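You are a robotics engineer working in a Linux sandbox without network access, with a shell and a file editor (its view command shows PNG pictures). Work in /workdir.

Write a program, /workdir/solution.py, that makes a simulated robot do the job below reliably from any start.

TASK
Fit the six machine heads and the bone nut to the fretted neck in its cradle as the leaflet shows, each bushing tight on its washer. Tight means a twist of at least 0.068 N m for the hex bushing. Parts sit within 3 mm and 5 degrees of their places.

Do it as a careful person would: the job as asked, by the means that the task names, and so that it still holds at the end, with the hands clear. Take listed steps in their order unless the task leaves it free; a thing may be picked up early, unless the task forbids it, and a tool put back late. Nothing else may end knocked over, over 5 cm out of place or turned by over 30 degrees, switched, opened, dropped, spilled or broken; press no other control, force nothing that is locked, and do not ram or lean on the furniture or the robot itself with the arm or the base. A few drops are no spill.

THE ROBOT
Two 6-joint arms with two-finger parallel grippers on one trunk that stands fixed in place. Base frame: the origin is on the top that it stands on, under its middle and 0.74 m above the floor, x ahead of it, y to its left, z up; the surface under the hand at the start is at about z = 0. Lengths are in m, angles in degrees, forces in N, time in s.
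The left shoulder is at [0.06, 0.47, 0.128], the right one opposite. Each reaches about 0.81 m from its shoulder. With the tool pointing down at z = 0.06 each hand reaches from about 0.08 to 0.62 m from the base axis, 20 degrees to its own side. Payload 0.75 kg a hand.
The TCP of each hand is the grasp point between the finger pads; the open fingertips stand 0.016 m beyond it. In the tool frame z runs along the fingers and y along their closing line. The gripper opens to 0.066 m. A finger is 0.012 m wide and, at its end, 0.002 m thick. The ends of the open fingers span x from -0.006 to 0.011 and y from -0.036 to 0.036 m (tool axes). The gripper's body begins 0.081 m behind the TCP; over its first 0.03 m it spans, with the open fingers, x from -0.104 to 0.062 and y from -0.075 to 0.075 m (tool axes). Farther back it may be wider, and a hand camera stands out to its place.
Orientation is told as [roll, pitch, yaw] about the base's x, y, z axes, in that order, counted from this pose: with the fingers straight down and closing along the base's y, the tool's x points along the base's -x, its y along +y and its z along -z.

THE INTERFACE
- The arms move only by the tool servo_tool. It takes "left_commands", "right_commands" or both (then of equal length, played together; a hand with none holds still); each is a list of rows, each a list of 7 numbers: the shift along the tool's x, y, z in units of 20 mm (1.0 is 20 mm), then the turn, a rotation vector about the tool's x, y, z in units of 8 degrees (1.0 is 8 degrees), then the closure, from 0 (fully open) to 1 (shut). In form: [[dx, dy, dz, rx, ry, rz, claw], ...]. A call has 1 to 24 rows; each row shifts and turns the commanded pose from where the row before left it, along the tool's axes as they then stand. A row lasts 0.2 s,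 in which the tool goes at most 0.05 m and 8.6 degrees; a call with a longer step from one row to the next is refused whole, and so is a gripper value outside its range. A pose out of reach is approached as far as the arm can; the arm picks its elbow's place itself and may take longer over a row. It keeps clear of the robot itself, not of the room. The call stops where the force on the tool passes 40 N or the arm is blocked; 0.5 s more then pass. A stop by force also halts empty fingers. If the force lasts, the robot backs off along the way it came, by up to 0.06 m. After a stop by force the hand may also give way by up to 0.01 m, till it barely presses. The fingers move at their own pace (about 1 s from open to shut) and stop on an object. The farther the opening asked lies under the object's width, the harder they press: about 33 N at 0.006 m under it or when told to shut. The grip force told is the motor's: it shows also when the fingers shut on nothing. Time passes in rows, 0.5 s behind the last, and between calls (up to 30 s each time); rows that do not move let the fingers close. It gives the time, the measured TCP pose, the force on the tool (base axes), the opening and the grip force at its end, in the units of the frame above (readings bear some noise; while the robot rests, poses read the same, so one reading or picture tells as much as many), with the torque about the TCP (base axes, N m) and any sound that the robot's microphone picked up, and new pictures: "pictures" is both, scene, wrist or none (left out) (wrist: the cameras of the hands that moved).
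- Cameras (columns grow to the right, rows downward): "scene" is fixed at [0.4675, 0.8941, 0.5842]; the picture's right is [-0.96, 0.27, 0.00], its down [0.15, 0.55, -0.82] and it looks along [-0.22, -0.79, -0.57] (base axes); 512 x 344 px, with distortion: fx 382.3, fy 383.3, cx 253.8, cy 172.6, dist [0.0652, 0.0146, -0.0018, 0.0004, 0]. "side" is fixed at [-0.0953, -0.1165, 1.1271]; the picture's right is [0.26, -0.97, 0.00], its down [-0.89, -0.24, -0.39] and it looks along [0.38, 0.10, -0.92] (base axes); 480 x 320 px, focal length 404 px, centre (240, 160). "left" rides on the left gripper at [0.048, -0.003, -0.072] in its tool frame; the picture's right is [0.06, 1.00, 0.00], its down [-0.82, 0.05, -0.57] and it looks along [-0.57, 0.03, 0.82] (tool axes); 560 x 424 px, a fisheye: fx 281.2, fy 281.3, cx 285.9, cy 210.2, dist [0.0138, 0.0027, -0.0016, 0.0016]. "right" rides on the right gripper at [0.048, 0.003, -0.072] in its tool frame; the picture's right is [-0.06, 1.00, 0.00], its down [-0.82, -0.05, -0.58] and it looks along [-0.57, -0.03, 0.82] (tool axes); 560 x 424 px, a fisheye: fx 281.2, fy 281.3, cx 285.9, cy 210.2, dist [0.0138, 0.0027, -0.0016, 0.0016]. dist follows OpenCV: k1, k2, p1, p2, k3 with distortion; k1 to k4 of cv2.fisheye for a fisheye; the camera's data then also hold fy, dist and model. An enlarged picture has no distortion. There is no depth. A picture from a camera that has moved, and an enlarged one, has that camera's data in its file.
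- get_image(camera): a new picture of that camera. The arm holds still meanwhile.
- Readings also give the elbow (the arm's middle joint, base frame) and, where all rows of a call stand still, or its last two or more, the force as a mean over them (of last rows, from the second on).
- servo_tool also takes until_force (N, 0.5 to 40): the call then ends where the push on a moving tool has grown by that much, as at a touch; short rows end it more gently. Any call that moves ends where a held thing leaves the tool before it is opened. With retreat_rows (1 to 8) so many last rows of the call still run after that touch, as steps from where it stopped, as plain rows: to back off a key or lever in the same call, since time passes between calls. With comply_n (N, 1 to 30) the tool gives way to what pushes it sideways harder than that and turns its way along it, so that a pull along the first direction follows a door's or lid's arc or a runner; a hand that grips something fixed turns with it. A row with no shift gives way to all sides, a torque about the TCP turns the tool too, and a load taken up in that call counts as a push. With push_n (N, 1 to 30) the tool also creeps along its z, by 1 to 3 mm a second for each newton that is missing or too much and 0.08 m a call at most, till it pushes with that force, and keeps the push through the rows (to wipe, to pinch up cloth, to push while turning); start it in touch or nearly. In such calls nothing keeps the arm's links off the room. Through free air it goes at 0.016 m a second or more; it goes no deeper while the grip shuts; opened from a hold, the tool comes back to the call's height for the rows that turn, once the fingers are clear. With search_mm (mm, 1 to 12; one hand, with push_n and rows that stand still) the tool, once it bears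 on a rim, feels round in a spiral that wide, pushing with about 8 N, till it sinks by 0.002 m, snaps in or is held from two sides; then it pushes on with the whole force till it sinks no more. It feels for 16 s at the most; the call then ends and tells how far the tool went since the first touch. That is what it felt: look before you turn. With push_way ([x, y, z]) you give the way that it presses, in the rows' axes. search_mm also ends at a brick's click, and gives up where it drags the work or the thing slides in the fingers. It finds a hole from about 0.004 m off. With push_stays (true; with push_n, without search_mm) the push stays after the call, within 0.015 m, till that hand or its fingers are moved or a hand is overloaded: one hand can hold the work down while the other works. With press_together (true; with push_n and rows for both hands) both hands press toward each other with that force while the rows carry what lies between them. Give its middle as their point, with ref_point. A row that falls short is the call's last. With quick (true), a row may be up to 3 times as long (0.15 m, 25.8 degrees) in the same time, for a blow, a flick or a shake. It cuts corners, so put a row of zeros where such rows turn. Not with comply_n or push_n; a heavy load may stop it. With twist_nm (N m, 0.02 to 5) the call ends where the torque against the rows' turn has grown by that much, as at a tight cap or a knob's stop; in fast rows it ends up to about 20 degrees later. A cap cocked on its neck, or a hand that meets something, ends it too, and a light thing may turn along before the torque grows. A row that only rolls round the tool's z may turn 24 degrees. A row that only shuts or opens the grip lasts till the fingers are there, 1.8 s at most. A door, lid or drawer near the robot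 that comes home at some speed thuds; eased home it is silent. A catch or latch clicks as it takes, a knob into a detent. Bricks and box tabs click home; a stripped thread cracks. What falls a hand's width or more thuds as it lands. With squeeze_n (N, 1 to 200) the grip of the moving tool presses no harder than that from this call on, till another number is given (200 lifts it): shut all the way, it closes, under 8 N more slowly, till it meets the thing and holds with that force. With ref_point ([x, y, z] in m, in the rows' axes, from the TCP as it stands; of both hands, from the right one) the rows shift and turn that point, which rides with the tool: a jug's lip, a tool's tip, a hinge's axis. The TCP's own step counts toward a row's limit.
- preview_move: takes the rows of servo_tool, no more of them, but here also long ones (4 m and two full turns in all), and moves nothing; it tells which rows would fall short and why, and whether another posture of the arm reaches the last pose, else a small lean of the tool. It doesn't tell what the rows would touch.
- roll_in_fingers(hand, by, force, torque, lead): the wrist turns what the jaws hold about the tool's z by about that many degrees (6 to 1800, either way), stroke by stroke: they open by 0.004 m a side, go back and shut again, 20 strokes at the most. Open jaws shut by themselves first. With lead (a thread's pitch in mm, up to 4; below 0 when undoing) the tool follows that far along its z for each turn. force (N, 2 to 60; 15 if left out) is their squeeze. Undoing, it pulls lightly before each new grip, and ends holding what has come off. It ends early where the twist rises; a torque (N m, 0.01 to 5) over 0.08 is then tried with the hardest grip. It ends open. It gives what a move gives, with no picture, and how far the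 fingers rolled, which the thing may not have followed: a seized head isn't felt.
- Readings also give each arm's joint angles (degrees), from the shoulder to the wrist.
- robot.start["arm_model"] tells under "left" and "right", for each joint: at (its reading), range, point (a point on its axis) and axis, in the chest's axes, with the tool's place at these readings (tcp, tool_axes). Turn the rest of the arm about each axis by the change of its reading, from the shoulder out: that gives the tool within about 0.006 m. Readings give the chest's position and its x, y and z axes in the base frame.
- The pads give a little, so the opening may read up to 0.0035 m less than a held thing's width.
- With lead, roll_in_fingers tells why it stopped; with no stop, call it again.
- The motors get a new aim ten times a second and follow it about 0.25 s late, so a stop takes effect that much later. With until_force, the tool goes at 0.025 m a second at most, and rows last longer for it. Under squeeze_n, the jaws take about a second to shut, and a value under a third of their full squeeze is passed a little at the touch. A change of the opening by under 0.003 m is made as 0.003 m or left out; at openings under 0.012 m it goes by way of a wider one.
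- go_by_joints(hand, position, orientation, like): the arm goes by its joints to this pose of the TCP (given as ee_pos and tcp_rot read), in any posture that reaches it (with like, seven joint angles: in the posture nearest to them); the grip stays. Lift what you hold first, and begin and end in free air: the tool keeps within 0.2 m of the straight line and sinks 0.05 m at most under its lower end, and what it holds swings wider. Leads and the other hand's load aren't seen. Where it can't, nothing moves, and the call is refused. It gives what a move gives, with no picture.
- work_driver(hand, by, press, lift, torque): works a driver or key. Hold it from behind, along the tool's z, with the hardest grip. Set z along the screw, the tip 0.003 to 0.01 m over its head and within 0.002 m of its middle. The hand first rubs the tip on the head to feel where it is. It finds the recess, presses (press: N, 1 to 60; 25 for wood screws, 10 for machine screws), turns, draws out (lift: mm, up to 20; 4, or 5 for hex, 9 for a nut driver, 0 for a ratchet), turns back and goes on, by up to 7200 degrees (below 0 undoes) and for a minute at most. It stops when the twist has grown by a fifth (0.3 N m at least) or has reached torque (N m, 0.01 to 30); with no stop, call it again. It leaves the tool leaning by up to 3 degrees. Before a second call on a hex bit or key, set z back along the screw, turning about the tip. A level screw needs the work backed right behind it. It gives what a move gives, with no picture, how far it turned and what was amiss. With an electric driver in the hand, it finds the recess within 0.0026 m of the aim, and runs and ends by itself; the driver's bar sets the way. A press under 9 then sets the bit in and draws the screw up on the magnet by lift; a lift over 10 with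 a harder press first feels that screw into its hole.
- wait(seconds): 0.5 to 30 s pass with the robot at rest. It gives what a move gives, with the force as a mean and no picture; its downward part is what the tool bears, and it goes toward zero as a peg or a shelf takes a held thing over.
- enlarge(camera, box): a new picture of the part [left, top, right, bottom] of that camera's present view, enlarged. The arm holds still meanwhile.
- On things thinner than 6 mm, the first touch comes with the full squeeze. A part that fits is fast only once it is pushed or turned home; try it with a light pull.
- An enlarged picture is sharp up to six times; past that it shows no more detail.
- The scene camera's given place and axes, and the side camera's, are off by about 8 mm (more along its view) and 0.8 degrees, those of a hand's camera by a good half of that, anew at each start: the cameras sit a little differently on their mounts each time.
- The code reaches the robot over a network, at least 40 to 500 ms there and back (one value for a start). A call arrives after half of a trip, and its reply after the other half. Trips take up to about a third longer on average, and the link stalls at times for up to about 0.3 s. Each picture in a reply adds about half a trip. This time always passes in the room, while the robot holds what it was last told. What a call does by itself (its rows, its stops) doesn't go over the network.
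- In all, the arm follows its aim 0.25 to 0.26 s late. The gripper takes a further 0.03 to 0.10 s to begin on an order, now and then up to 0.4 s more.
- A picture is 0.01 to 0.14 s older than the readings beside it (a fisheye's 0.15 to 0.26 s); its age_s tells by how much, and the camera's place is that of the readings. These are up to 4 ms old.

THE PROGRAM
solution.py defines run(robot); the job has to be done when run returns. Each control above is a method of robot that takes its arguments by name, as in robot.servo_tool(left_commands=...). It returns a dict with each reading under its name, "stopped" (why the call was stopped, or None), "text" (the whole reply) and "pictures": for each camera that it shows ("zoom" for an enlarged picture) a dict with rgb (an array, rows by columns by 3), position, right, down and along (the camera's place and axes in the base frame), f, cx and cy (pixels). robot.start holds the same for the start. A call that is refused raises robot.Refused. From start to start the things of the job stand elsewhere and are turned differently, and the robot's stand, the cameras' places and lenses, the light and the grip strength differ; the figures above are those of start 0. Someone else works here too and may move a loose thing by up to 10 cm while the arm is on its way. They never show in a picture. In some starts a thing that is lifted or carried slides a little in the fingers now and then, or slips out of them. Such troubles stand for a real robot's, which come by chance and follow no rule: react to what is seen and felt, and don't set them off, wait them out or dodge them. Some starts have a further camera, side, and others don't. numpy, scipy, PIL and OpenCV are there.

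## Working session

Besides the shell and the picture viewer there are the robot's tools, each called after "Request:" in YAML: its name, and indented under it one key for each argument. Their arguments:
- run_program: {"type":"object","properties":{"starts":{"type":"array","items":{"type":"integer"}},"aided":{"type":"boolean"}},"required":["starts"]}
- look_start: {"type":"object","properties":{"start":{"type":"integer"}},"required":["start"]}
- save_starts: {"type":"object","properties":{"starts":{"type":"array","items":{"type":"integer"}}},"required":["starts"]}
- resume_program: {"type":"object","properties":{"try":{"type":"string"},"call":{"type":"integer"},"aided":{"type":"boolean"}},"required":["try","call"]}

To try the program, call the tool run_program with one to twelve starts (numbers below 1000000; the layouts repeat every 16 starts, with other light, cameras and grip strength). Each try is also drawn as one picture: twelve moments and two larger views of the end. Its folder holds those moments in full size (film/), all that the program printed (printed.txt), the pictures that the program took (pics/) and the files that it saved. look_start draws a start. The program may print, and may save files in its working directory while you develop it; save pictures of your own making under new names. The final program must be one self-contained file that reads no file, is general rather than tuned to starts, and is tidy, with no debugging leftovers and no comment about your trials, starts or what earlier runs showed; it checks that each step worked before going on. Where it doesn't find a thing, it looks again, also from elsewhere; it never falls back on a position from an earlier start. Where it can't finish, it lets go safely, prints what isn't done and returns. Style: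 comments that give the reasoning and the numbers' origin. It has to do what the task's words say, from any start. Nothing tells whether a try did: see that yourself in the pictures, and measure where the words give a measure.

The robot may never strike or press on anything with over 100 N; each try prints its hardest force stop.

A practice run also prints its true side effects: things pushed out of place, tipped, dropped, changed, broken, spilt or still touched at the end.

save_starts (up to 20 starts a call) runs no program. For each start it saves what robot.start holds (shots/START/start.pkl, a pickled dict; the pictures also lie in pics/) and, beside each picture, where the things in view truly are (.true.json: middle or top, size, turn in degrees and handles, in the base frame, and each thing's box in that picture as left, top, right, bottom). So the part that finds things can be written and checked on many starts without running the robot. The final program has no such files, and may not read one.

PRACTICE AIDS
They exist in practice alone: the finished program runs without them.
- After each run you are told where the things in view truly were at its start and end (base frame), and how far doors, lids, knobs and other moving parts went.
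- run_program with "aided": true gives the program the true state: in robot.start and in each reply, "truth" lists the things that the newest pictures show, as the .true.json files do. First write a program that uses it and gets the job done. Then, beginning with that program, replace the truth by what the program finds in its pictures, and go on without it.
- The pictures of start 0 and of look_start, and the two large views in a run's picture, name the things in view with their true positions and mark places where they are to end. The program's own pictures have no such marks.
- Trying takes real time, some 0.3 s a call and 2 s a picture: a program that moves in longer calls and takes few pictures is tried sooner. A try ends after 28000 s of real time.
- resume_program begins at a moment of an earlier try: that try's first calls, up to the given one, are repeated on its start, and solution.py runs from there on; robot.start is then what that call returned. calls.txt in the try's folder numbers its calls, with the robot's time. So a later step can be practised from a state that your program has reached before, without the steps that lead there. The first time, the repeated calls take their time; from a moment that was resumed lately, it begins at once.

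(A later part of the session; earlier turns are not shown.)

```bash
cd /workdir; cat dev/g_bench.py dev/h_plan.py
```

```text
# ---------------------------------------------------------------- what stands where

class Part:
    def __init__(self, kind, frame):
        self.kind, self.frame, self.fitted = kind, frame, False

    def solids(self):
        return [solid.moved(self.frame) for solid in self.kind.shape.bodies()]


def cradle_solids():
    """Board, nest, middle rest and heel block, from the middle of the nest's top."""
    return [box(52, (-573, 87), (-27, -13)), box(39, (-66, 66), (-13, 0)), box(42, (-256, -228), (-13, 18)),
            box(46, (-542, -513), (-13, 18))]


def neck_solids():
    rows = [(neck_half_width(y), y) for y in (HEEL, -84)]
    return [Solid(ends_of(HEADSTOCK[2:], 0), ends_of(HEADSTOCK[2:], HEADSTOCK_TOP)), box(35, (-84, -60), (0, HEADSTOCK_TOP)),
            Solid(ends_of(rows, 0), ends_of(rows, FRETBOARD_TOP))]


def strip_solids():
    return strip_shape().solids + [Solid(circle(radius, 0, peg + [x, 0, 0], 8), circle(radius, 22.5, peg + [x, 0, 0], 8))
                                   for peg in PEGS for x, radius in ((0, 4), (40, 4))]


def leaflet_solids():
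    """The easel: its sheet leans back to a ridge, and its prop comes down 190 mm behind the sheet's foot."""
    return [Solid(*([[-4, y, 0], [145, y, 270], [192, y, 0]] for y in (-426, 2)))]


def column(radius, height, at):
    return Solid(circle(radius, 0, at, 12), circle(radius, height, at, 12))


# The robot's camera mast, and the two arms' feet with their turrets.
ROBOT_SOLIDS = [column(68, 900, (0, 0))] + [column(radius, height, (60, y)) for y in (-470, 470) for radius, height in ((105, 22), (62, 170))]


class Relief:
    """The height of the highest thing over each cell. A pose that is free here can be reached straight from above."""

    def __init__(self, solids, margin=2.0):
        self.heights = np.zeros(GRID.shape[:2])
        for solid in solids:
            corners = (np.vstack([solid.low, solid.high])[:, :2] - CORNER) / CELL
            low, high = np.maximum(corners.min(0) - 3, 0).astype(int), np.maximum(corners.max(0) + 4, 0).astype(int)
            patch = np.s_[low[1]:high[1], low[0]:high[0]]
            sideways, up = solid.normals[:, :2], solid.normals[:, 2]
            room = solid.limits + margin * np.linalg.norm(sideways, axis=1) - GRID[patch] @ sideways.T
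            level = room / np.where(np.abs(up) < 1e-6, 1e-6, up)
            top = np.minimum(level[..., up > -1e-6].min(-1), max(solid.low[:, 2].max(), solid.high[:, 2].max()))
            inside = top > level[..., up <= -1e-6].max(-1, initial=-1)
            self.heights[patch] = np.maximum(self.heights[patch], np.where(inside, top, 0))

    def under(self, points):
        cells = np.clip(np.rint((points[..., :2] - CORNER) / CELL).astype(int), 0, np.array(GRID.shape[1::-1]) - 1)
        return self.heights[cells[..., 1], cells[..., 0]]

    def room(self, points):
        return np.min(points[..., 2] - self.under(points))


class Bench:
    """The poses of the large things, and the small parts that have been found."""

    SHAPES = {"nest": nest_shape(), "neck": neck_shape() + fretboard_shape(-102, -330), "strip": strip_shape(),
              "leaflet": leaflet_shape(), "wall": Shape().draw([[0, 0, 0], [0, 330, 0]])}
    SOLIDS = {"nest": cradle_solids(), "neck": neck_solids(), "strip": strip_solids(), "leaflet": leaflet_solids(),
              "wall": [box(150, (-900, 900), (0, 900)).moved(pose([147, 0, 0]))]}

    def __init__(self):
        self.frames, self.parts = {}, []

    def solids(self, without=()):
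        large = [solid.moved(frame) for name, frame in self.frames.items() if name not in without for solid in self.SOLIDS[name]]
        return large + [solid for part in self.parts if part not in without for solid in part.solids()]

    def screens(self, point, radius, without=()):
        """What may hide the ball about a point; it is shrunk a little, since things touch."""
        return [solid.shrunk(0.8) for solid in self.solids(without) if solid.clearance(point) < radius + 40]

    def lacks(self, kind):
        return kind.count - sum(part.kind is kind for part in self.parts)

    def find_large(self, views, screens, names):
        """Finds large things by their colours and then by their edges, and tells whether all were found."""
        overview, found = Overview(views), 0
        for name in names:
            if name == "leaflet":
                score, frame = overview.paper_corner(Relief(self.solids(), margin=6))
            else:
                score, frame = overview.match(PAINTS[name], range(-20, 21, 4) if name == "nest" else range(0, 360, 4))
            # The leaflet's print blurs its corner and has lines like its left edge, so the outermost good fit is taken.
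            shifts = [Y * y for y in range(-24, 130, 12)] if name == "leaflet" else [Z * NEST_TOP * (name == "nest")]
            fits = [fit(views, self.SHAPES[name], shifted(frame, shift), (8, 8, 1, 0.3, 0.3, 4), screens, reach=10) for shift in shifts]
            edges = max(fits, key=lambda one: one.share + one.frame[1, 3] / 1500)
            note("large", name, score, edges.share, edges.frame[:3, 3], heading(edges.frame[:3, 0]), sorted({(round(f.frame[1, 3]), round(float(f.share), 2)) for f in fits}))
            if score > 0.55 and edges.share > 0.65:
                self.frames[name], found = edges.frame, found + 1
        return found == len(names)

    def find_wall(self, views, screens):
        """The wall stands behind the easel's prop; where its foot doesn't show, it is taken to touch the prop."""
        nearest = apply(self.frames["leaflet"], [[192, 0, 0], [192, -424, 0]])[:, 0].max()
        fits = [fit(views, self.SHAPES["wall"], pose([nearest + x, 150, 0]), (15, 0.1, 0.1, 0.1, 0.1, 1.5), screens, reach=8)
                for x in range(0, 80, 12)]
        self.frames["wall"] = next((f.frame for f in fits if f.share > 0.5), pose([nearest, 0, 0]))

    def find_parts(self, arm, view, kinds, near):
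        """Takes a close look at each spot of the picture that no known thing explains."""
        eye = view.frame[:3, 3]
        for colour, point in spots(view, Relief(self.solids([*self.parts, "leaflet", "wall"]), margin=0), near):
            wanted = [kind for kind in kinds if kind.colour == colour and self.lacks(kind)]
            if not wanted or any(solid.hides(point[None], eye, grow=3)[0] for solid in self.solids()):
                continue
            close = arm.look(point, max(kind.radius for kind in wanted) + 10)
            screens = arm.screens() + self.screens(point, 20)
            found, kind = max(((identify(close, kind, point, screens), kind) for kind in wanted), key=lambda pair: pair[0].share)
            note("spot", colour, point, kind.name, found.share, found.count, found.frame[:3, 3], found.frame[2, 2], view=close, items=[(kind.shape, found.frame)])
            twice = any(np.linalg.norm(part.frame[:2, 3] - found.frame[:2, 3]) < 9 for part in self.parts)
            if found.share > (0.76 if kind is HEAD else 0.85) and not twice:  # a plain shape fits other things more easily
                self.parts.insert(0, Part(kind, found.frame))  # a part that has fallen may lie in the others' way, so it goes first


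# ---------------------------------------------------------------- choosing grips and ways

HOVER = 25.0  # the hand stops this far over its goal to look
DROP = 4.0  # a part may be let go this far over the table
PARKED = {"left": pose((330, 470, 230), tool_axes(0)), "right": pose((330, -470, 230), tool_axes(0))}


class Planner:
    """Rates poses of the hands among the things of the bench, leaving out those that are being handled."""

    def __init__(self, bench, arms, without=()):
        self.arms = arms
        solids = ROBOT_SOLIDS + bench.solids(without)
        self.tight, self.wide = Relief(solids, 2.0), Relief(solids, 7.0)

    def cost(self, arm, tool, opening):
        """0 for an easy pose, more near the joints' ends and near things, infinite for one that cannot be had."""
        if tool[2, 2] > -0.55 or abs(tool[2, 1]) > 0.36:  # leaning by over 56 degrees, or by 21 toward a finger
            return np.inf
        joints = arm.joints_for(tool)
        spare = np.minimum(joints - LOWEST, HIGHEST - joints)
        points = apply(tool, hand_points(round(opening)))
        if spare.min() < 0 or self.tight.room(points) < 0.8 or not arm.reaches(shifted(tool, Z * HOVER)):
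            return np.inf
        strain = 2 * np.sum(np.maximum(1 - spare / [10, 10, 30, 50, 25, 25], 0))
        return strain + (self.wide.room(points) < 0.8) + 4 * abs(tool[2, 1]) + 0.5 * (arm.side == "right")

    def costs(self, kind, frame, wanted=None):
        """The cost of each arm with each grip on a part in this pose; where wanted is given, only of those finite in it."""
        costs = np.zeros((2, len(kind.grips))) if wanted is None else np.where(np.isfinite(wanted), 0, np.inf)
        for arm, k in np.argwhere(costs == 0):
            costs[arm, k] = self.cost(self.arms[arm], frame @ kind.grips[k].hold, kind.grips[k].gape) + kind.grips[k].cost / 2
        return costs

    def free_places(self):
        """Bare places with room to put a part down and take it anew: the roomiest for either arm, and one between them."""
        room = cv2.distanceTransform((self.tight.heights == 0).astype(np.uint8), cv2.DIST_L2, 3) * CELL
        places = []
        for middle in ((330, 330), (250, 200), (170, -100)):
            score = np.minimum(room, 75) - 0.2 * np.linalg.norm(GRID - middle, axis=2)
            places.append(on_table(GRID[np.unravel_index(np.argmax(score), score.shape)], 0))
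        return places

    def stops(self, kind):
        return [pose(place, turn(Z, yaw)) @ rest for place in self.free_places() for rest in kind.rests for yaw in range(0, 360, 30)]

    def rest(self, arm, kind, grip):
        """A pose on the table in which the arm can let go of a part."""
        cost, stop = min(((self.cost(arm, shifted(stop @ grip.hold, Z * DROP), grip.gape), stop) for stop in self.stops(kind)), key=lambda pair: pair[0])
        if not np.isfinite(cost):
            raise Failed("there is no place to put a %s down" % kind.name)
        return stop

    def move(self, part, goals):
        """The arm and the grip for a part's next move, and a free place on its way unless it can go straight to a goal; or None."""
        kind, lowest = part.kind, apply(part.frame, part.kind.hull)[:, 2].min()
        here = self.costs(kind, shifted(part.frame, -Z * lowest * (lowest < 4)))  # what is seen that near the table lies on it
        there = np.min([self.costs(kind, goal, here) for goal in goals], axis=0)
        best = ((here + there).min(), *np.unravel_index(np.argmin(here + there), here.shape), None)
        if best[0] > 4:
            there = np.min([self.costs(kind, goal) for goal in goals], axis=0)
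            for stop in self.stops(kind):
                first = here + self.costs(kind, shifted(stop, Z * DROP), here)
                if 2.5 + first.min() < best[0]:
                    total = 2.5 + first.min() + min((there + self.costs(kind, stop, there)).min(), 20 - 5 * stop[2, 2])
                    best = min(best, (total, *np.unravel_index(np.argmin(first), first.shape), stop), key=lambda option: option[0])
        if not np.isfinite(best[0]):
            return None
        note("plan", kind.name, part.frame[:3, 3], "cost", best[0], "direct" if best[3] is None else "via", self.arms[best[1]].side, "grip", best[2])
        return self.arms[best[1]], kind.grips[best[2]], best[3]

    def way(self, arm, goal, points):
        """Poses that take the hand, given by its points, up, across over all things, and down to the goal."""
        def raised(tool, level):
            tool = shifted(tool, Z * max(0, level - apply(tool, points)[:, 2].min()))
            inward = unit((arm.shoulder - tool[:3, 3]) * [1, 1, 0])
            return next((near for near in (shifted(tool, inward * d) for d in range(0, 200, 10)) if arm.reaches(near)), tool)

        def free(tools, relief):
            joints = [arm.angles(tool) for tool in tools]
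            path = np.vstack([np.linspace(a, b, 2 + int(np.abs(a - b).max() / 1.5)) for a, b in zip(joints, joints[1:])])
            return all(relief.room(apply(arm.forward(q), points)) > 10 for q in path)

        if gap(arm.tool, goal)[0] < 60 and free([arm.tool, goal], self.wide):
            return [goal]
        for relief, level in itertools.product((self.wide, self.tight), (55, 75, 95, 130, 180)):
            for middle in ([], [pose(arm.shoulder * [1, 0.5, 0] + [270, 0, level + 60], tool_axes(0))]):
                across = [raised(arm.tool, level), *middle, raised(shifted(goal, Z * 10), level)]
                if free(across, relief):
                    return across[:1] + across + [goal]  # a row's pause keeps the lagging arm from cutting the corner
        raise Mishap("there is no free way for the %s hand" % arm.side)
```

```bash
cd /workdir; cat dev/i_hands.py
```

```text
# ---------------------------------------------------------------- looking, taking and putting

# Where the left hand stands to see the table, as x, y, yaw and lean; the later ones look behind what hid something.
LOOKOUTS = [(400, 120, 0, -5), (180, 60, -30, -10), (230, 330, -20, -10), (400, 400, 0, -10), (540, 380, 0, -5),
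            (440, 160, -70, 0), (520, 250, -20, 5), (300, 520, 20, -10), (250, 150, -90, -10), (330, 250, 30, -10), (500, 520, 0, 0),
            (170, 260, -110, -10), (290, 420, 170, 0)]
# The looks at the nest that tell an arm's errors: distance, yaw from the way that the arm points, lean, angle off the fingers.
NEST_LOOKS = [(200, 0, 0, 15), (200, 0, 25, 30), (200, -70, 0, 15), (200, -90, 25, 30), (330, 0, 0, 50), (200, 55, 25, 30),
              (200, 120, 0, 15), (200, 0, -30, 28)]
LOOSE = (HEAD, BUSHING, NUT)


class Hands:
    def __init__(self, robot):
        self.robot, self.bench = robot, Bench()
        self.left, self.right = self.arms = [Arm(robot, side) for side in ("left", "right")]
        self.left.other, self.right.other = self.right, self.left
        self.held = self.holder = self.origin = None  # the part in a hand, that hand's arm, and where the part lay
        self.grip = self.hold = None  # how it was taken, and the tool's pose in its frame
        self.last_seen = None  # where a part was last lost from sight

    def planner(self, *without):
        return Planner(self.bench, self.arms, (self.held, *without))

    def travel(self, arm, goal, opening=None, without=(), alone=True):
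        """Takes a hand, with what it holds, over everything to a pose; the other arm first gets out of the way."""
        if alone and gap(arm.other.tool, PARKED[arm.other.side])[0] > 30:
            self.travel(arm.other, PARKED[arm.other.side], alone=False)
        points = hand_points(round(max(arm.opening, opening or 0)))
        if self.holder is arm:
            points = np.vstack([points, apply(inverse(self.hold), self.held.kind.hull)])
        way = self.planner(*without).way(arm, goal, points)
        if opening is not None:
            arm.claw = 1 - min(opening, OPEN) / OPEN
        self.check(arm, arm.follow(way, rest=1))

    def holds(self, arm):
        """Whether a part is between the fingers; those that miss a washer shut on its peg, of 11 mm at most."""
        return arm.opening > (11.5 if self.held.kind is WASHER else 1.5)

    def check(self, arm, stop=None):
        if self.holder is arm:
            self.held.frame = arm.tool @ inverse(self.hold)
            if not self.holds(arm):
                raise Mishap("the %s slipped from the fingers" % self.held.kind.name)
        if stop:
            raise Mishap("a move was stopped: %s" % stop)

    def free_looks(self, arm, tools):
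        relief = self.planner().wide
        return [tool for tool in tools if arm.reaches(tool) and relief.room(apply(tool, hand_points(OPEN))) > 30]

    def look_across(self, point, yaws):
        """Takes the left camera to where it sees a point from 45 degrees above, toward the first heading that it can."""
        tools = self.free_looks(self.left, [self.left.viewpoint(point, 170, yaw, 25, 20) for yaw in yaws])
        if not tools:
            raise Mishap("the left hand finds no place to look from")
        self.travel(self.left, tools[0], OPEN)
        return self.left

    def lookouts(self, near=None):
        """Takes the left hand from lookout to lookout, and gives all pictures so far with what screens them."""
        views, screens, arm = [], [], self.left
        tools = [pose((x, y, 230), tool_axes(yaw, lean)) for x, y, yaw, lean in LOOKOUTS]
        if near is not None:
            close = [arm.viewpoint(near * [1, 1, 0], 270, heading(near - arm.shoulder) + yaw, 5, 25) for yaw in (0, 75, -75)]
            tools = self.free_looks(arm, close) + sorted(tools, key=lambda tool: np.linalg.norm(tool[:2, 3] - near[:2]))
        for tool in tools:
            self.travel(arm, tool, OPEN)
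            views.append(arm.look())
            screens.append(arm.screens())
            note("lookout", view=views[-1])
            yield views, screens

    def find_large(self, names, least, near=None):
        for views, screens in self.lookouts(near):
            if len(views) >= least and self.bench.find_large(views, screens, names):
                return views, screens
        raise Failed("not in sight: " + " or ".join(names))

    def find_parts(self, kinds, near=None):
        for views, _ in self.lookouts(near):
            self.bench.find_parts(self.left, views[-1], kinds, near)
            if not any(map(self.bench.lacks, kinds)):
                return

    def find_washers(self):
        """Finds the strip anew, and looks which of its pegs carry a washer; both its ways round look much the same."""
        bench = self.bench
        bench.parts = [part for part in bench.parts if part.kind is not WASHER or part.fitted]
        self.find_large(["strip"], 3, bench.frames["strip"][:3, 3])
        middle = bench.frames["strip"][:3, 3]
        self.travel(self.left, self.left.viewpoint(middle, 240, heading(middle - self.left.shoulder), 10, 25))
        frames = [bench.frames["strip"] @ pose(peg * [side, 1, 1]) for side in (1, -1) for peg in PEGS]
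        fits = [self.see(self.left, WASHER.shape, frame, RESTING, frame[:3, 3], 14, hunt=4) for frame in frames]
        fits = sorted(fits, key=lambda found: -found.share)[:bench.lacks(WASHER)]
        bench.parts += [Part(WASHER, found.frame) for found in fits if found.share > 0.76]

    def calibrate(self):
        for arm in self.arms:
            find_eye(arm)
        self.find_large(["nest"], 2)
        sightings, frames, shape = [], self.bench.frames, Bench.SHAPES["nest"]
        for arm in self.arms:
            for distance, yaw, lean, off in NEST_LOOKS:
                middle = frames["nest"][:3, 3]
                bearing = heading(middle - arm.shoulder)
                tool = arm.viewpoint(middle, distance, bearing + yaw, lean, off)
                # A look that is out of reach is swung about the nest, toward the shoulder.
                swung = [pose(middle, turn(turn(Z, bearing) @ Y, -angle)) @ pose(-middle) @ tool for angle in (0, 10, 20, 30)]
                for tool in self.free_looks(arm, swung)[:1]:
                    self.travel(arm, tool)
                    view, screens = arm.look(middle, 80), [arm.screens()]
                    found = fit([view], shape, frames["nest"], (10, 10, 10, 4, 4, 4), screens, hunt=30, reach=4)
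                    found = fit([view], shape, found.frame, (10, 10, 10, 3, 3, 3), screens)
                    note("nest", arm.side, found.share, found.frame[:3, 3] - middle, gap(found.frame, frames["nest"])[1], view=view, items=[(shape, found.frame)])
                    if found.share > 0.72:
                        sightings.append((arm, arm.joints, inverse(view.frame) @ found.frame))
                        frames["nest"] = find_offsets(self.arms, sightings)
            note("offsets", arm.offsets)
            if sum(sighting[0] is arm for sighting in sightings) < 3:
                raise Failed("the %s camera does not show the nest" % arm.side)

    def see(self, arm, shape, guess, slack, point, radius, without=(), hunt=8.0, others=()):
        """Fits a shape to an enlarged picture of the ball about a point; the fingers and other things screen it."""
        view, screens = arm.look(point, radius), arm.screens() + self.bench.screens(point, radius, without)
        found = best_fit(view, shape, guess, slack, screens, hunt, others)
        note("see", found.share, found.count, "moved", apply(found.frame, apply(inverse(guess), point)) - point, np.degrees(turn_vector(found.frame[:3, :3] @ guess[:3, :3].T)), view=view, items=[(shape, found.frame)], screens=screens)
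        return found

    def see_part(self, arm, part, slack, hunt, others=()):
        """Sets a part's pose from a close look, and tells whether it was seen about where it was thought to be."""
        middle = part.kind.hull.min(0) / 2 + part.kind.hull.max(0) / 2
        radius = np.linalg.norm(part.kind.hull - middle, axis=1).max() + hunt / 2 + 1
        found = self.see(arm, part.kind.shape, part.frame, slack, apply(part.frame, middle), radius, [part], hunt, others)
        if found.share > 0.68:
            part.frame = found.frame
        return found.share > 0.68

    def swung(self, axis, angles):
        """The poses of the held part, had it swung either way about an axis of the tool through the pads."""
        spot = apply(inverse(self.hold), self.grip.spot)
        return [self.holder.tool @ pose(spot, turn(axis, sign * angle)) @ pose(-spot) @ inverse(self.hold)
                for angle in angles for sign in (-1, 1)]

    def see_held(self, arm):
        """Sets how the part lies in the fingers, and tells whether it showed; it may have slid, swung or rolled there."""
        others = self.swung(Y, (15, 35, 60)) + self.swung(Z, (25, 45)) + [self.held.frame @ pose(rotation=turn(Z, 30))]
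        seen = self.see_part(arm, self.held, (2, 2, 2, 6, 6, 6), 5, others)
        self.hold = inverse(self.held.frame) @ arm.tool
        note("in hand", seen, (self.hold @ inverse(self.grip.hold))[:3, 3], np.degrees(turn_vector(self.grip.hold[:3, :3].T @ self.hold[:3, :3])))
        return seen

    def descend(self, arm, tool, point, wide=0.6, high=0.6, over=0.0):
        """Lowers the hand to a pose, with a point of it (in the tool's frame) that close to its place, or over mm short of it.

        The last mm are gone in steps that each mend the side error, so that the shoulder need not turn back.
        """
        goal = apply(tool, point)
        start = min(7.0, (apply(arm.tool, point) - goal)[2] - 3)
        self.check(arm, arm.follow([between(arm.tool, arm.over(tool, point, start), part) for part in (0.4, 0.8, 1)], step=12))
        trail = []
        for height in np.arange(start - 2.5, over + 0.5, -2.5):
            trail.append(apply(arm.tool, point) - goal)
            self.check(arm, arm.settle(point, goal + Z * height, wide, 1.0, tries=1))
        trail.append(apply(arm.tool, point) - goal)
        self.check(arm, arm.settle(point, goal, wide, high, over))
        note("descend", *[t.round(1) for t in trail], "->", apply(arm.tool, point) - goal, gap(arm.tool, tool)[1])

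    def sink(self, arm, point, goal, depth):
        """Lowers a point of the hand past a rim to its goal depth mm under that, and tells how far under the rim it got.

        Till it is past the rim only the shoulder moves, which keeps the aim best.
        """
        lead, height, trail = 0.0, (apply(arm.tool, point) - goal)[2], []
        for _ in range(14):
            if height < 0.8 or lead > STALL:
                break
            step, before = min(3.0, height + 0.5), height
            self.check(arm, arm.nudge(arm.steer(point, goal + Z * (height - step), np.inf if height > depth - 1.5 else 1.0)[0]))
            height = (apply(arm.tool, point) - goal)[2]
            lead = max(0.0, lead + step - before + height) * (height < depth + 1.2)
            trail.append(np.r_[apply(arm.tool, point) - goal, lead].round(1))
        note("sink", depth, *trail)
        return depth - height

    def rise(self, arm, height=HOVER):
        self.check(arm, arm.follow([shifted(arm.tool, Z * height * part) for part in (0.15, 0.4, 0.7, 1)]))

    def close_on(self, arm, part, grip):
        self.descend(arm, part.frame @ grip.hold, apply(inverse(grip.hold), grip.spot))
        self.held, self.holder, self.origin, self.grip, self.hold = part, arm, part.frame, grip, inverse(part.frame) @ arm.tool
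        self.hold = self.hold @ pose(Y * apply(inverse(self.hold), grip.spot)[1])  # the closing fingers centre it
        arm.set_opening(0)
        note("gripped", arm.opening, arm.reply[arm.side + "_gripper_force"])
        if not self.holds(arm):
            self.release(arm)
            raise Mishap("the fingers missed the %s" % part.kind.name)

    def take(self, arm, part, grip):
        self.travel(arm, arm.over(part.frame @ grip.hold, apply(inverse(grip.hold), grip.spot), HOVER), grip.gape, [part])
        before = part.frame
        if not self.see_part(arm, part, RESTING, 8):
            self.lose(part)
            raise Mishap("a %s is no longer where it was" % part.kind.name)
        if gap(before, part.frame)[0] > 7 or gap(before, part.frame)[1] > 12:
            raise Mishap("a %s has been moved" % part.kind.name)
        self.close_on(arm, part, grip)
        self.rise(arm)
        self.see_held(arm)

    def release(self, arm):
        self.held = self.holder = None
        arm.set_opening(self.grip.gape)
        self.rise(arm)

    def lose(self, part):
        self.bench.parts = [other for other in self.bench.parts if other is not part]
        self.last_seen = part.frame[:3, 3]

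    def set_down(self, stop):
        """Puts the held part down in a resting pose; if it has swung in the fingers, it tips back by itself."""
        arm, part, tool = self.holder, self.held, stop @ self.grip.hold
        lowest = min(apply(tool @ inverse(self.hold), part.kind.hull)[:, 2].min(), apply(tool, hand_points(0))[:, 2].min())
        tool = shifted(tool, Z * (apply(stop, part.kind.hull)[:, 2].min() + 0.5 - lowest))
        point = apply(inverse(self.hold), self.grip.spot)
        self.travel(arm, arm.over(tool, point, HOVER))
        self.descend(arm, tool, point, 2, 0.8)
        self.release(arm)
        part.frame = shifted(stop, (part.frame[:3, 3] - stop[:3, 3]) * [1, 1, 0])

    def put_aside(self):
        """Frees the hand: a small part goes to a bare place on the table, a washer or the neck back to where it lay."""
        self.set_down(self.planner().rest(self.holder, self.held.kind, self.grip) if self.held.kind in LOOSE else self.origin)

    def recover(self):
        """After a mishap: gets the hands off the work, and forgets the place of a part that has fallen."""
        for arm in self.arms:
            if arm.tool[2, 3] < 110:
                arm.follow([shifted(arm.tool, Z * height) for height in (4, 10, 18, 25)])
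        if self.held and not self.holds(self.holder):
            note("LOST", self.held.kind.name, self.held.frame[:3, 3], view=self.holder.look())
            self.lose(self.held)
            self.held = self.holder = None

    def fitness(self, goals):
        """The cost of putting the held part on each goal as it now lies in the fingers; the last 2 mm it may slide."""
        spot, planner = apply(inverse(self.hold), self.grip.spot), self.planner()
        on_pads = abs(spot[0] - PAD) < 4.5 and spot[2] < TIP + 0.7
        return [planner.cost(self.holder, shifted(goal @ self.hold, Z * 2), self.grip.gape) if on_pads else np.inf for goal in goals]

    def bring(self, part, goals):
        """Takes a part in a grip that suits one of the goals, if need be after putting it down elsewhere."""
        for _ in range(5):
            stop = None
            if not self.held:
                move = self.planner(part).move(part, goals)
                if move is None:
                    self.bench.parts.sort(key=lambda other: other is part)  # it may come free when the others are gone
                    break
                arm, grip, stop = move
                self.take(arm, part, grip)
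            costs = self.fitness(goals)
            if min(costs) < (np.inf if stop is None else 3):
                return goals[np.argmin(costs)]
            self.put_aside() if stop is None else self.set_down(stop)
        raise Mishap("no grip on a %s suits its place" % part.kind.name)
```

```bash
cd /workdir; cat dev/j_job.py
```

```text
# ---------------------------------------------------------------- the job

POCKET_DEPTH = 5.0
NECK_SEAT = pose(Z * (11 - POCKET_DEPTH))  # the headstock lies on the 11 mm housings
POST_TOP = 29.0  # over the neck's back, as are the following heights
WASHER_TOP = HEADSTOCK_TOP + 1.5
BUSHING_START = 21.7  # the hex's underside when the thread, of 1 mm pitch, just meets the head's
NECK = Kind("neck", 1, Shape(neck_solids()) + neck_shape(), None, (0, 0, 0), (0, -260, 14), [
    Grip((0, y, 23), side * X, -Z, 11, 46.5, abs(y + 268) / 15) for y in (-268, -280, -250) for side in (-1, 1)])
POST_TOPS = sum((Shape().stack([circle(radius, height, post) for radius, height in (
    (3, 16), (3, 21.9), (2.25, 24), (3, 26), (3, 27.6), (2, POST_TOP))], drawn=[5]) for post in POSTS), Shape())
HEADSTOCK_MIDDLE = (0, -10, HEADSTOCK_TOP)
STANDING, HANGING = (3, 3, 3, 0.7, 0.7, 0.7), (3, 3, 5, 0.7, 0.7, 0.7)  # how far the guess of a large thing's pose may be off
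FINGERTIPS = np.array([PAD, 0, TIP])
SCREWING = np.array([2.0, 0, TIP])  # near the wrist's axis, yet so far onto the pads that they span a flat of the hex


def is_tight(twists):
    """The torque reads with a spread of 0.03 N m, so the mean of three readings has to reach twice the 0.068 N m asked."""
    return len(twists) >= 3 and np.mean(twists[-3:]) > 0.14


class Job(Hands):
    def survey(self):
        self.bench = Bench()
        self.calibrate()
        self.bench.find_wall(*self.find_large(["neck", "strip", "leaflet"], 5))
        self.bench.parts += [Part(WASHER, self.bench.frames["strip"] @ pose(peg)) for peg in PEGS]
        self.find_parts(LOOSE)

    def loose(self, kind):
        """A part of this kind that is still to be fitted."""
        if self.held:
            return self.held
        if kind is WASHER and self.bench.lacks(kind):
            self.find_washers()
        if self.bench.lacks(kind):
            self.find_parts([kind], self.last_seen)
        for part in self.bench.parts:
            if part.kind is kind and not part.fitted:
                return part
        raise Failed("a %s is not in sight" % kind.name)

    def see_large(self, arm, name, spot=(0, 0, 0), radius=70, slack=STANDING, shape=None, without=(), others=()):
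        frame = self.bench.frames[name]
        found = self.see(arm, shape or Bench.SHAPES[name], frame, slack, apply(frame, spot), radius, [name, *without], others=others)
        if found.share < 0.65:
            raise Mishap("the %s is not where it was" % name)
        return found.frame

    def see_nest(self, arm, spot=None):
        return self.see_large(arm, "nest")

    def see_neck(self, arm, spot, shape=Bench.SHAPES["neck"] + POST_TOPS, slack=STANDING):
        """The pose of the neck on the heads, whose posts stand within 0.3 mm of the middle of its holes."""
        return self.see_large(arm, "neck", spot, 60, slack, shape, [part for part in self.bench.parts if part.kind is HEAD])

    def put(self, part, work, seats, foot, depth, wide, enough):
        """Lowers a part into the seat on the work that suits the arms best, and gives the arm and that seat.

        The part's foot meets a rim depth mm before it is home; it has to come within wide mm of its line, and enough mm
        past the rim. The hand lands up to 1 mm off by chance, so a part that stays on the rim is lifted and tried again.
        """
        frame, see_work = self.bench.frames[work], self.see_nest if work == "nest" else self.see_neck
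        goal = self.bring(part, [frame @ seat for seat in seats])
        arm, seat = self.holder, inverse(frame) @ goal
        for _ in range(8):
            self.travel(arm, arm.over(goal @ self.hold, apply(inverse(self.hold), foot), depth + 16))
            goal = see_work(arm, seat[:3, 3]) @ seat
            if not self.see_held(arm) and part.kind is not WASHER:  # a washer's thin edges are easily lost among the posts
                raise Mishap("the %s does not show in the fingers" % part.kind.name)
            if not np.isfinite(self.fitness([shifted(goal, Z * 1.5)])[0]):
                raise Mishap("a %s has shifted in the fingers" % part.kind.name)
            tool, point = goal @ self.hold, apply(inverse(self.hold), foot)
            if gap(arm.tool, tool)[1] > 12:
                continue  # the arm's errors change with its posture, so after a large turn it has to look again
            self.descend(arm, arm.over(tool, point, depth), point, wide, 1.3, 2.7)
            sunk = self.sink(arm, point, apply(goal, foot), depth)
            if sunk > enough:
                self.see_held(arm)  # the hand also sinks where the rim tips the part over in the fingers
                off = inverse(goal) @ part.frame
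                miss = apply(off, foot) - foot
                note("sunk", sunk, miss, np.degrees(np.arccos(off[2, 2])))
                if off[2, 2] > np.cos(np.radians(10)) and np.linalg.norm(miss[:2]) < 2.5 and miss[2] < depth - enough + 1.5:
                    self.release(arm)
                    return arm, seat
            self.rise(arm, 22 + max(sunk, 0))
        raise Mishap("a %s does not go into its place" % part.kind.name)

    def press(self, spot, force, drag=(0, 0, 0)):
        """Presses on a spot of the neck with shut fingers."""
        planner = self.planner()
        tools = [self.bench.frames["neck"] @ pose(spot, tool_axes(yaw, lean)) @ pose(-FINGERTIPS)
                 for yaw in (0, 90, 180, 270) for lean in (0, 15, 30)]
        arm, tool = min(itertools.product(self.arms, tools), key=lambda way: planner.cost(way[0], shifted(way[1], Z * 5), 0) + way[1][2, 2])
        self.travel(arm, arm.over(tool, FINGERTIPS, HOVER), 30)
        tool = self.see_neck(arm, spot, Bench.SHAPES["neck"], HANGING) @ inverse(self.bench.frames["neck"]) @ tool
        arm.set_opening(0)
        self.descend(arm, shifted(tool, Z * 3), FINGERTIPS, 0.7, 1.2)
        self.check(arm, arm.push(force, drag))
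        note("pressed", apply(arm.tool, FINGERTIPS) - apply(tool, FINGERTIPS), arm.force)
        self.rise(arm)

    def fit_head(self, post):
        part, seat = self.loose(HEAD), pose(post - Z * POCKET_DEPTH, turn(Z, 0 if post[0] > 0 else 180))
        arm, _ = self.put(part, "nest", [seat], (0, 0, 0), POCKET_DEPTH, 0.4, 2.5)
        goal = self.see_nest(arm) @ seat
        seen = self.see_part(arm, part, (2, 2, 2, 5, 5, 5), 4)
        off = inverse(goal) @ part.frame
        note("SEATED head", off[:3, 3], np.degrees(turn_vector(off[:3, :3])))
        # From above, a head's height reads up to 3 mm too great; on the rim it would be 5 mm more.
        if not seen or np.linalg.norm(off[:2, 3]) > 2.5 or off[2, 3] > 4.2 or gap(off, pose())[1] > 7:
            raise Mishap("a machine head does not sit in its pocket")
        part.frame, part.fitted = self.bench.frames["nest"] @ seat, True

    def take_neck(self):
        """The right hand takes the neck by its middle, while the left camera looks at the headstock and the nest."""
        frames, watcher, arm = self.bench.frames, self.left, self.right
        planner, goal, before = self.planner("neck"), frames["nest"] @ NECK_SEAT, frames["neck"]
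        grip = NECK.grips[np.argmin(np.minimum(planner.costs(NECK, before), 50)[1] + planner.costs(NECK, goal)[1])]
        self.travel(watcher, watcher.viewpoint(apply(goal, [0, 0, 30]), 230, -75, 15, 15), OPEN)
        self.travel(arm, shifted(before @ grip.hold, Z * 40), grip.gape + 4, alone=False)
        try:
            frames["neck"] = self.see_large(watcher, "neck", HEADSTOCK_MIDDLE, 95, others=[goal, shifted(before, -Z * before[2, 3])])
        except Mishap:
            self.find_large(["neck"], 3, before[:3, 3])
            raise
        if gap(before, frames["neck"])[0] > 10 or gap(before, frames["neck"])[1] > 3:
            raise Mishap("the neck has been moved")
        if np.linalg.norm((before - goal)[:2, 3]) > 70:  # else it covers the nest
            frames["nest"] = self.see_nest(watcher)
        self.close_on(arm, Part(NECK, self.see_large(arm, "neck", grip.spot, 50, (3, 3, 3, 0.5, 0.5, 1))), grip)

    def watch_neck(self):
        """Sets the hold on the neck from the left camera, and tells how far its holes are off the posts, its angle and its height."""
        frames = self.bench.frames
        frames["neck"] = self.held.frame
        frames["neck"] = self.held.frame = self.see_large(self.left, "neck", HEADSTOCK_MIDDLE, 95, (6, 6, 10, 2, 2, 2), others=self.swung(Y, (3, 6, 10)))
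        self.hold = inverse(frames["neck"]) @ self.right.tool
        off = inverse(frames["nest"] @ NECK_SEAT) @ frames["neck"]
        note("neck off", off[:3, 3], np.degrees(turn_vector(off[:3, :3])), self.right.force)
        return np.linalg.norm((apply(off, POSTS) - POSTS)[:, :2], axis=1).max(), gap(off, pose())[1], off[2, 3]

    def lower_neck(self):
        """The posts are 2 mm thinner than the holes all round, and their tips 1 mm more."""
        arm, start, goal = self.right, self.held.frame, self.bench.frames["nest"] @ NECK_SEAT

        def move(frame, height, wide=np.inf):
            self.check(arm, arm.follow([shifted(frame, Z * height) @ self.hold], step=12))
            seen = self.watch_neck()
            if seen[0] > wide:
                self.check(arm, arm.settle(inverse(self.hold)[:3, 3], apply(goal, Z * height), 0.6, 3, tries=3))
                seen = self.watch_neck()
            return seen

        for frame, height in ((start, 25), (start, (goal - start)[2, 3] + 50), (goal, 50), (goal, 42)):
            move(frame, height)
        for tries in range(8):
            miss, angle, _ = move(goal, 35 + 3 * (tries % 2), 1.3)
            if miss < 1.3 + 0.1 * tries and angle < 1 + 0.1 * tries:
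                break
        else:
            raise Mishap("the neck's holes do not come over the posts")
        for height in (28, 20, 13, 7, 1, -2, -5):
            if move(goal, height, 1.1 if height > 5 else np.inf)[2] < 1.5:
                break
        self.release(arm)

    def seat_neck(self):
        """The holes are only 0.3 mm wider than the heads' collars, so the neck may hang on them till it is pressed and drawn home."""
        frames, drag = self.bench.frames, np.zeros(3)
        for force in (10, 12, 14, 16):
            self.press((0, 20, HEADSTOCK_TOP), force, drag)
            lying, frames["neck"] = frames["neck"], frames["nest"] @ NECK_SEAT
            arm = self.look_across(apply(frames["neck"], Z * HEADSTOCK_TOP), (-60, -90, -30))
            neck = self.see_large(arm, "neck", Z * HEADSTOCK_TOP, 65, HANGING, others=[lying])
            off = inverse(self.see_neck(arm, Z * HEADSTOCK_TOP, POST_TOPS, HANGING)) @ neck
            note("SEATED neck", off[:3, 3], np.degrees(turn_vector(off[:3, :3])), "from nest", (inverse(frames["neck"]) @ neck)[:3, 3])
            if off[2, 3] < 1.7:
                return
            drag, frames["neck"] = -frames["neck"][:3, :2] @ unit(off[:2, 3]) * 4, neck
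        raise Mishap("the neck does not lie on the heads")

    def fit_neck(self):
        if not self.held:
            self.take_neck()
        self.lower_neck()
        self.seat_neck()

    def see_on_post(self, arm, part, post, heights, play):
        """Sets the pose of a part that sits on a post at about one of the heights, and gives its height over the neck's back."""
        for yaws in ((), (-60, -30), (-120, -90)):
            if yaws:
                arm = self.look_across(apply(self.bench.frames["neck"], post + Z * HEADSTOCK_TOP), yaws)
            neck = self.see_neck(arm, post + Z * HEADSTOCK_TOP)
            view = arm.look(apply(neck, post + Z * (np.mean(heights) + 1)), 14)
            screens = arm.screens() + POST_TOPS.moved(neck).solids + [neck_solids()[0].moved(neck)] * (part.kind is BUSHING)
            found = max((fit([view], part.kind.shape, neck @ pose(post + Z * height, turn(Z, yaw)), (play, play, 1, 2, 2, 15), [screens])
                         for height in heights for yaw in ((0, 20, 40) if part.kind is BUSHING else (0,))), key=lambda one: one.share)
            off = inverse(neck) @ found.frame
            note("ON POST", part.kind.name, found.share, off[:3, 3] - post, np.degrees(turn_vector(off[:3, :3])), view=view, items=[(part.kind.shape, found.frame)], screens=screens)
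            if found.share > 0.66:
                part.frame = found.frame
                return off[2, 3]
        self.lose(part)
        raise Mishap("a %s does not show on its post" % part.kind.name)

    def put_over_post(self, part, post, height, foot, step):
        """Threads a part onto a post, down to a height at which the fingers still clear the headstock, and lets it slide on."""
        seats = [pose(post + Z * height, turn(Z, yaw)) for yaw in range(0, 360, step)]
        return self.put(part, "neck", seats, np.array([0, 0, foot]), POST_TOP - height - foot, 0.4, 4.0)[0]

    def fit_washer(self, post):
        part = self.loose(WASHER)
        self.see_on_post(self.put_over_post(part, post, HEADSTOCK_TOP + 4.5, 0, 30), part, post, [HEADSTOCK_TOP], 1.0)
        part.fitted = True

    def run_down(self, arm, part, height):
        """Screws a bushing on in strokes of the wrist, and tells whether it came tight."""
        seat, flats = part.frame[:3, 3] - Z * (height - WASHER_TOP), heading(part.frame[:3, 0])
        for stroke in range(int((height - WASHER_TOP) * 360 / 300) + 3):
            back = wrap(heading(arm.tool[:3, 0]) - flats, 60)
            self.check(arm, arm.roll(back - 60 * np.floor((arm.joints[5] + back - LOWEST[5]) / 60)))
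            tips = seat + Z * max(1.2, height - WASHER_TOP - 1.5)
            if stroke:
                self.check(arm, arm.settle(SCREWING, tips, 0.8, 0.6, tries=5))
            else:
                self.descend(arm, shifted(arm.tool, tips - apply(arm.tool, SCREWING)), SCREWING, 0.8, 0.6)
            arm.set_opening(0)
            if arm.sides[1] < 0:  # a shoulder that went up last would creep on, off the hex
                self.check(arm, arm.nudge([0, 0.01, 0]))
            before, twists, at = arm.joints[5], [], apply(arm.tool, SCREWING) - tips
            stop = arm.roll(HIGHEST[5] - before, twist_nm=0.06)
            note("stroke", arm.joints[5] - before, arm.opening, arm.twist(), arm.force, at, apply(arm.tool, SCREWING) - tips)
            while stop and "torque" in stop and len(twists) < 14 and arm.joints[5] < HIGHEST[5] and not is_tight(twists):
                self.check(arm, arm.roll(3))
                twists.append(arm.twist())
            if twists: note("  twists", np.array(twists), arm.opening)
            height, flats, gripped = height - (arm.joints[5] - before) / 360, heading(arm.tool[:3, 0]), 8 < arm.opening < 10.2
            arm.set_opening(22)
            if is_tight(twists) or not gripped:
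                break
        self.rise(arm, 14)
        return is_tight(twists)

    def fit_bushing(self, post):
        part, arm, tight, neck = self.loose(BUSHING), self.left, False, self.bench.frames["neck"]
        if self.held or np.linalg.norm((part.frame[:3, 3] - apply(neck, post))[:2]) > 5:
            self.put_over_post(part, post, 27, -8.45, 15)
        axes = neck[:3, :3] @ tool_axes(heading(apply(neck, post) - arm.shoulder))
        hover = pose(apply(neck, post + Z * (POST_TOP + TIP + 9)), axes)
        for _ in range(5):
            self.travel(arm, hover, 22, [part])
            height = self.see_on_post(arm, part, post, np.arange(WASHER_TOP, 29, 2), 0.3)
            if tight and height < WASHER_TOP + 1.2:
                part.fitted = True
                return
            if gap(arm.tool, hover)[0] > 20:
                self.travel(arm, hover, 22, [part])
            tight = self.run_down(arm, part, height)
        raise Mishap("a bushing does not come tight")

    def fit_nut(self):
        part = self.loose(NUT)
        _, seat = self.put(part, "neck", [pose(SLOT, turn(Z, yaw)) for yaw in (0, 180)], (0, 0, 0), FRETBOARD_TOP - SLOT[2], 0.3, 2.0)
        self.press(SLOT + Z * 10, 10)
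        arm = self.look_across(apply(self.bench.frames["neck"], SLOT), (-90, -70, -50))
        part.frame = goal = self.see_neck(arm, SLOT) @ seat
        seen = self.see_part(arm, part, (2, 0.3, 2, 2, 3, 1), 4, [shifted(goal, Z * 4)])  # the slot leaves it 0.3 mm of play
        off = inverse(goal) @ part.frame
        note("SEATED nut", off[:3, 3], np.degrees(turn_vector(off[:3, :3])))
        if not seen or gap(off, pose())[0] > 2.5 or gap(off, pose())[1] > 4.5:
            raise Mishap("the nut does not sit in its slot")
        part.fitted = True

    def steps(self):
        """The leaflet's steps in its order, each with a name."""
        def six(name, step):
            return [("%s %d" % (name, k + 1), functools.partial(step, post)) for k, post in enumerate(POSTS)]
        return [("finding the parts", self.survey), *six("machine head", self.fit_head), ("neck", self.fit_neck),
                *six("washer", self.fit_washer), *six("bushing", self.fit_bushing), ("nut", self.fit_nut)]

    def attempt(self, step):
        """Does a step, trying again after a mishap; a part that has failed twice in the same grip is taken anew."""
        in_hand = 0
        for _ in range(8):
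            try:
                if in_hand > 1 and self.held.kind in LOOSE:
                    self.put_aside()
                    in_hand = 0
                return step()
            except Mishap as mishap:
                note("MISHAP", mishap)
                reason = mishap
                self.recover()
                in_hand = in_hand + 1 if self.held else 0
        raise Failed(reason)

    def leave(self):
        """Puts down what is held, and takes the hands clear of the work."""
        try:
            if self.held:
                self.put_aside()
            for arm in self.arms:
                self.travel(arm, PARKED[arm.side], OPEN, alone=False)
        except (Failed, Mishap) as reason:
            print("The hands could not be parked: %s." % reason)
            self.recover()
```

```bash
cd /workdir; cat dev/y_note.py dev/dbg.py dev/show.py dev/sumry.py mk.sh from.sh tmp/full.py tmp/few.py
```

```text
import pickle, time
np.set_printoptions(precision=2, suppress=True, linewidth=200)
DEV = {"n": 0, "calls": 0, "t": 0.0}


def note(*words, view=None, items=(), screens=()):
    words = " ".join("%.2f" % w if isinstance(w, (float, np.floating)) else str(w) for w in words)
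    tag = ""
    if view is not None:
        DEV["n"] += 1
        tag = " #%d" % DEV["n"]
        im = view.rgb.copy()
        for k, (shape, frame) in enumerate(items):
            for p in Trace(view, shape, frame, screens, 6.0).pixels:
                cv2.circle(im, tuple(np.round(p * 16).astype(int).tolist()), 12, [(255, 0, 0), (0, 80, 255), (255, 0, 255)][k % 3], -1, cv2.LINE_AA, 4)
        cv2.imwrite("n%03d.jpg" % DEV["n"], im[:, :, ::-1])
        with open("views.pkl", "ab") as f:
            pickle.dump((DEV["n"], {**view.__dict__, "rgb": cv2.imencode(".jpg", view.rgb, [1, 97])[1], "blurred": {}, "sloped": {}}, [frame for _, frame in items], [(s.low, s.high) for s in screens]), f)
    with open("log.txt", "a") as f:
        f.write("[%d %.0f] %s%s\n" % (DEV["calls"], DEV["t"], words, tag))


class Counted:
    def __init__(self, robot):
        self.robot = robot

    def __getattr__(self, name):
        thing = getattr(self.robot, name)
        if name in ("start", "Refused"):
            return thing

        def call(**k):
            DEV["calls"] += 1
            reply = thing(**k)
            DEV["t"] = reply.get("t", DEV["t"])
            with open("replies.pkl", "ab") as f:
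                pickle.dump((DEV["calls"], name, k, {a: b for a, b in reply.items() if a not in ("pictures", "text")}, [(a.aim, a.sides) for a in DEV.get("arms", [])]), f)
            if reply.get("truth"):
                DEV["truth"] = reply["truth"]
            if reply.get("stopped"):
                note("STOPPED", name, reply["stopped"])
            for line in reply["text"].split("\n"):
                if "sound" in line.lower() or "hear" in line.lower():
                    note("SOUND", line[:200])
            return reply
        return call


def checkpoint(job, name):
    arms = [{k: v for k, v in arm.__dict__.items() if k not in ("robot", "reply", "lens", "other")} for arm in job.arms]
    for arm, d in zip(job.arms, arms):
        d["lens"] = {**arm.lens.__dict__, "rgb": None, "blurred": {}, "sloped": {}}
    parts = [{**p.__dict__, "kind": p.kind.name} for p in job.bench.parts]
    extra = {k: v for k, v in job.__dict__.items() if k not in ("robot", "bench", "left", "right", "arms", "held", "grip", "holder", "stop")}
    pickle.dump((arms, job.bench.frames, parts, extra), open("cp_%s.pkl" % name, "wb"))
    note("CHECKPOINT", name)


def restore(robot, data):
    arms, frames, parts, extra = pickle.loads(data)
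    job = Job.__new__(Job)
    job.robot, job.bench, job.held, job.arms = robot, Bench(), None, []
    job.holder = job.last_seen = job.origin = None
    job.__dict__.update(extra)
    for d in arms:
        arm = Arm.__new__(Arm)
        arm.__dict__.update(d)
        arm.robot, arm.lens = robot, View.__new__(View)
        arm.lens.__dict__.update(d["lens"])
        job.arms.append(arm)
        before = arm.joints
        arm.note(robot.start)
        if np.abs(before - arm.joints).max() > 1:
            arm.aim, arm.sides, arm.claw = arm.joints.copy(), np.zeros(6), max(0.0, 1 - arm.opening / OPEN)
    job.left, job.right = job.arms
    job.left.other, job.right.other = job.right, job.left
    job.bench.frames = frames
    kinds = {k.name: k for k in (HEAD, BUSHING, NUT, WASHER)}
    for d in parts:
        part = Part(None, None)
        part.__dict__.update({**d, "kind": kinds[d["kind"]]})
        job.bench.parts.append(part)
    return job


def dev_run(job, first=0, skip=()):
    DEV["arms"] = job.arms
    for k, (name, step) in enumerate(job.steps()):
        if k < first or k in skip:
            continue
        try:
            job.attempt(step)
        except Failed as reason:
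            note("FAILED", name, reason)
            print("FAILED", name, reason)
            break
        checkpoint(job, str(k))
    else:
        print("done")
    job.leave()
import sys, pickle, glob, time
sys.path.insert(0,'/workdir/dev')
from mont import mont
import numpy as np
np.set_printoptions(precision=2, suppress=True, linewidth=170)
for _f in sorted(glob.glob('/workdir/dev/[a-y]_*.py')): exec(compile(open(_f).read(), _f, 'exec'))
def draw(view, items, screens=(), zoom=1, im=None):
    im = cv2.resize(view.rgb, None, fx=zoom, fy=zoom, interpolation=cv2.INTER_CUBIC) if im is None else im
    for k,(shape, frame) in enumerate(items):
        t = Trace(view, shape, frame, screens, 5.0/zoom)
        for p in t.pixels: cv2.circle(im, tuple(np.round(((p+0.5)*zoom-0.5)*16).astype(int)), 10, [(255,0,0),(0,80,255),(255,0,255)][k%3], -1, cv2.LINE_AA, 4)
    return im
def rectify(view, frame, x0, x1, y0, y1, z, res=8, grid=10):
    xs=np.arange(x0,x1,1/res); ys=np.arange(y1,y0,-1/res)
    P=np.stack([*np.meshgrid(xs,ys),np.full((len(ys),len(xs)),float(z))],-1)
    px=view.project(apply(frame,P)).astype(np.float32)
    im=cv2.remap(view.rgb,px[...,0],px[...,1],cv2.INTER_CUBIC)
    if grid:
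        for x in np.arange(np.ceil(x0/grid)*grid,x1,grid):
            for y in np.arange(np.ceil(y0/grid)*grid,y1,grid): cv2.circle(im,(int(round((x-x0)*res)),int(round((y1-y)*res))),1,(255,0,0),-1)
            cv2.putText(im,'%g'%x,(int((x-x0)*res)-8,12),0,0.4,(255,255,0))
        for y in np.arange(np.ceil(y0/grid)*grid,y1,grid): cv2.putText(im,'%g'%y,(0,int((y1-y)*res)+4),0,0.4,(255,255,0))
    return im
def measure(views, frames, make, g, free, screens=None, rounds=(6,4,3,3), verbose=True):
    """joint fit of geometry g (dict) and one pose per view"""
    from scipy.optimize import least_squares
    g=dict(g); frames=list(frames); screens=screens or [[]]*len(views)
    for w in rounds:
        sh=make(g); rows=[]; rhs=[]; nv=len(views)
        for k,(v,f) in enumerate(zip(views,frames)):
            t=Trace(v,sh,f,screens[k],4.0); t.search(max(6,1.5*w)); m,wt=t.misses(f,0.37*w)
            wt=np.sqrt(wt)
            eye=apply(inverse(f),v.frame[:3,3])
            def pairs(s): return np.vstack(s.lines+[np.stack([so.low,so.high],1) for so in s.solids])
            pa=pairs(sh); d=pa[:,1]-pa[:,0]; u=np.clip(np.einsum('nmk,mk->nm',t.points[:,None]-pa[None,:,0],d)/((d*d).sum(1)+1e-12),0,1)
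            idx=np.argmin(np.linalg.norm(pa[None,:,0]+u[...,None]*d[None]-t.points[:,None],axis=2),1); u=u[np.arange(len(idx)),idx][:,None]
            R=t.rates(f,f[:3,3]); J=np.zeros((len(m),len(free)+6*nv)); J[:,len(free)+6*k:len(free)+6*k+6]=R
            for j,n in enumerate(free):
                pb=pairs(make({**g,n:g[n]+0.01}))-pa
                J[:,j]=np.sum(((pb[idx,0]*(1-u)+pb[idx,1]*u)@f[:3,:3].T)*R[:,:3],1)/0.01
            rows.append(J*wt[:,None]); rhs.append(m*wt)
        J=np.vstack(rows); r=np.concatenate(rhs); H=J.T@J+np.diag([1.]*len(free)+[0.01,0.01,0.01,10,10,10]*nv)
        s=-np.linalg.solve(H,J.T@r); sd=np.sqrt(np.diag(np.linalg.inv(H)))
        for j,n in enumerate(free): g[n]+=s[j]
        for k in range(nv):
            d=s[len(free)+6*k:][:6]; frames[k]=pose(frames[k][:3,3]+d[:3],turn(d[3:])@frames[k][:3,:3])
    if verbose: print(' '.join('%s=%.2f(%.2f)'%(n,g[n],sd[j]) for j,n in enumerate(free)),'rms %.2f'%np.sqrt((r**2).mean()))
    return g,frames
def unpack(d):
    v=View.__new__(View); v.__dict__.update(d); v.blurred={}; v.sloped={}; return v
def loadviews(run):
    V={}
    with open(glob.glob('/workdir/runs/'+run)[0]+'/views.pkl','rb') as f:
        while True:
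            try: n,d,fr,sc=pickle.load(f)
            except EOFError: return V
            d['rgb']=cv2.imdecode(d['rgb'],1); V[n]=(unpack(d),fr,[Solid(*s) for s in sc])
def replies(run):
    out=[]
    with open(glob.glob('/workdir/runs/'+run)[0]+'/replies.pkl','rb') as f:
        while True:
            try: out.append(pickle.load(f))
            except EOFError: return out
def offline(run,name,call=None,rrun=None):
    class Fake: pass
    r=Fake(); R=[x for x in replies(rrun or run) if 'left_ee_pos' in x[3] and (call is None or x[0]<=call)]; r.start=R[-1][3]
    global note
    note=lambda *a,**k: print(*a)
    return restore(r,open(glob.glob('/workdir/runs/'+run)[0]+'/cp_%s.pkl'%name,'rb').read())
import sys; sys.path.insert(0,'/workdir/dev')
from mont import mont
import cv2,glob
d=glob.glob('/workdir/runs/'+sys.argv[1])[0]; n=[int(a) for a in sys.argv[2:]]
cols=min(len(n),4 if len(n)>6 else 3)
mont([cv2.imread(f'{d}/n{k:03d}.jpg') for k in n],cols=cols,labels=n,rgb=False,size=0.7 if cols==4 else 0.9)
import sys,glob,re
keys=('MISHAP','FAILED','LOST','STOPPED','SOUND','CHECKPOINT')
for d in sorted(glob.glob('/workdir/runs/%s*'%sys.argv[1]),key=lambda d:int(d.split('start')[1])):
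    L=open(d+'/log.txt').read().split('\n')[:-1]
    print('==',d.split('/')[-1],'end',L[-1].split(']')[0],'sinks',sum(' sink ' in l for l in L),'takes',sum(' gripped ' in l for l in L))
    for l in L:
        if any(k in l for k in keys[:-1]) and 'torque grew' not in l: print('   ',l[:150])
#!/bin/bash
cd /workdir; cat dev/[a-y]_*.py $1 > solution.py; python3 -c "import ast;ast.parse(open('solution.py').read())"
#!/bin/bash
# from.sh RUN STEP (0 survey, 1-6 heads, 7 neck, 8-13 washers, 14-19 bushings): resume after that step
cd /workdir; sed "s/DONE/$2/" tmp/from.py > tmp/_from.py; ./res.sh $1 $2 tmp/_from.py


def run(robot):
    dev_run(Job(Counted(robot)))


def run(robot):
    dev_run(Job(Counted(robot)), skip=[9, 10, 11, 12, 13, 15, 16, 17, 18, 19])
```

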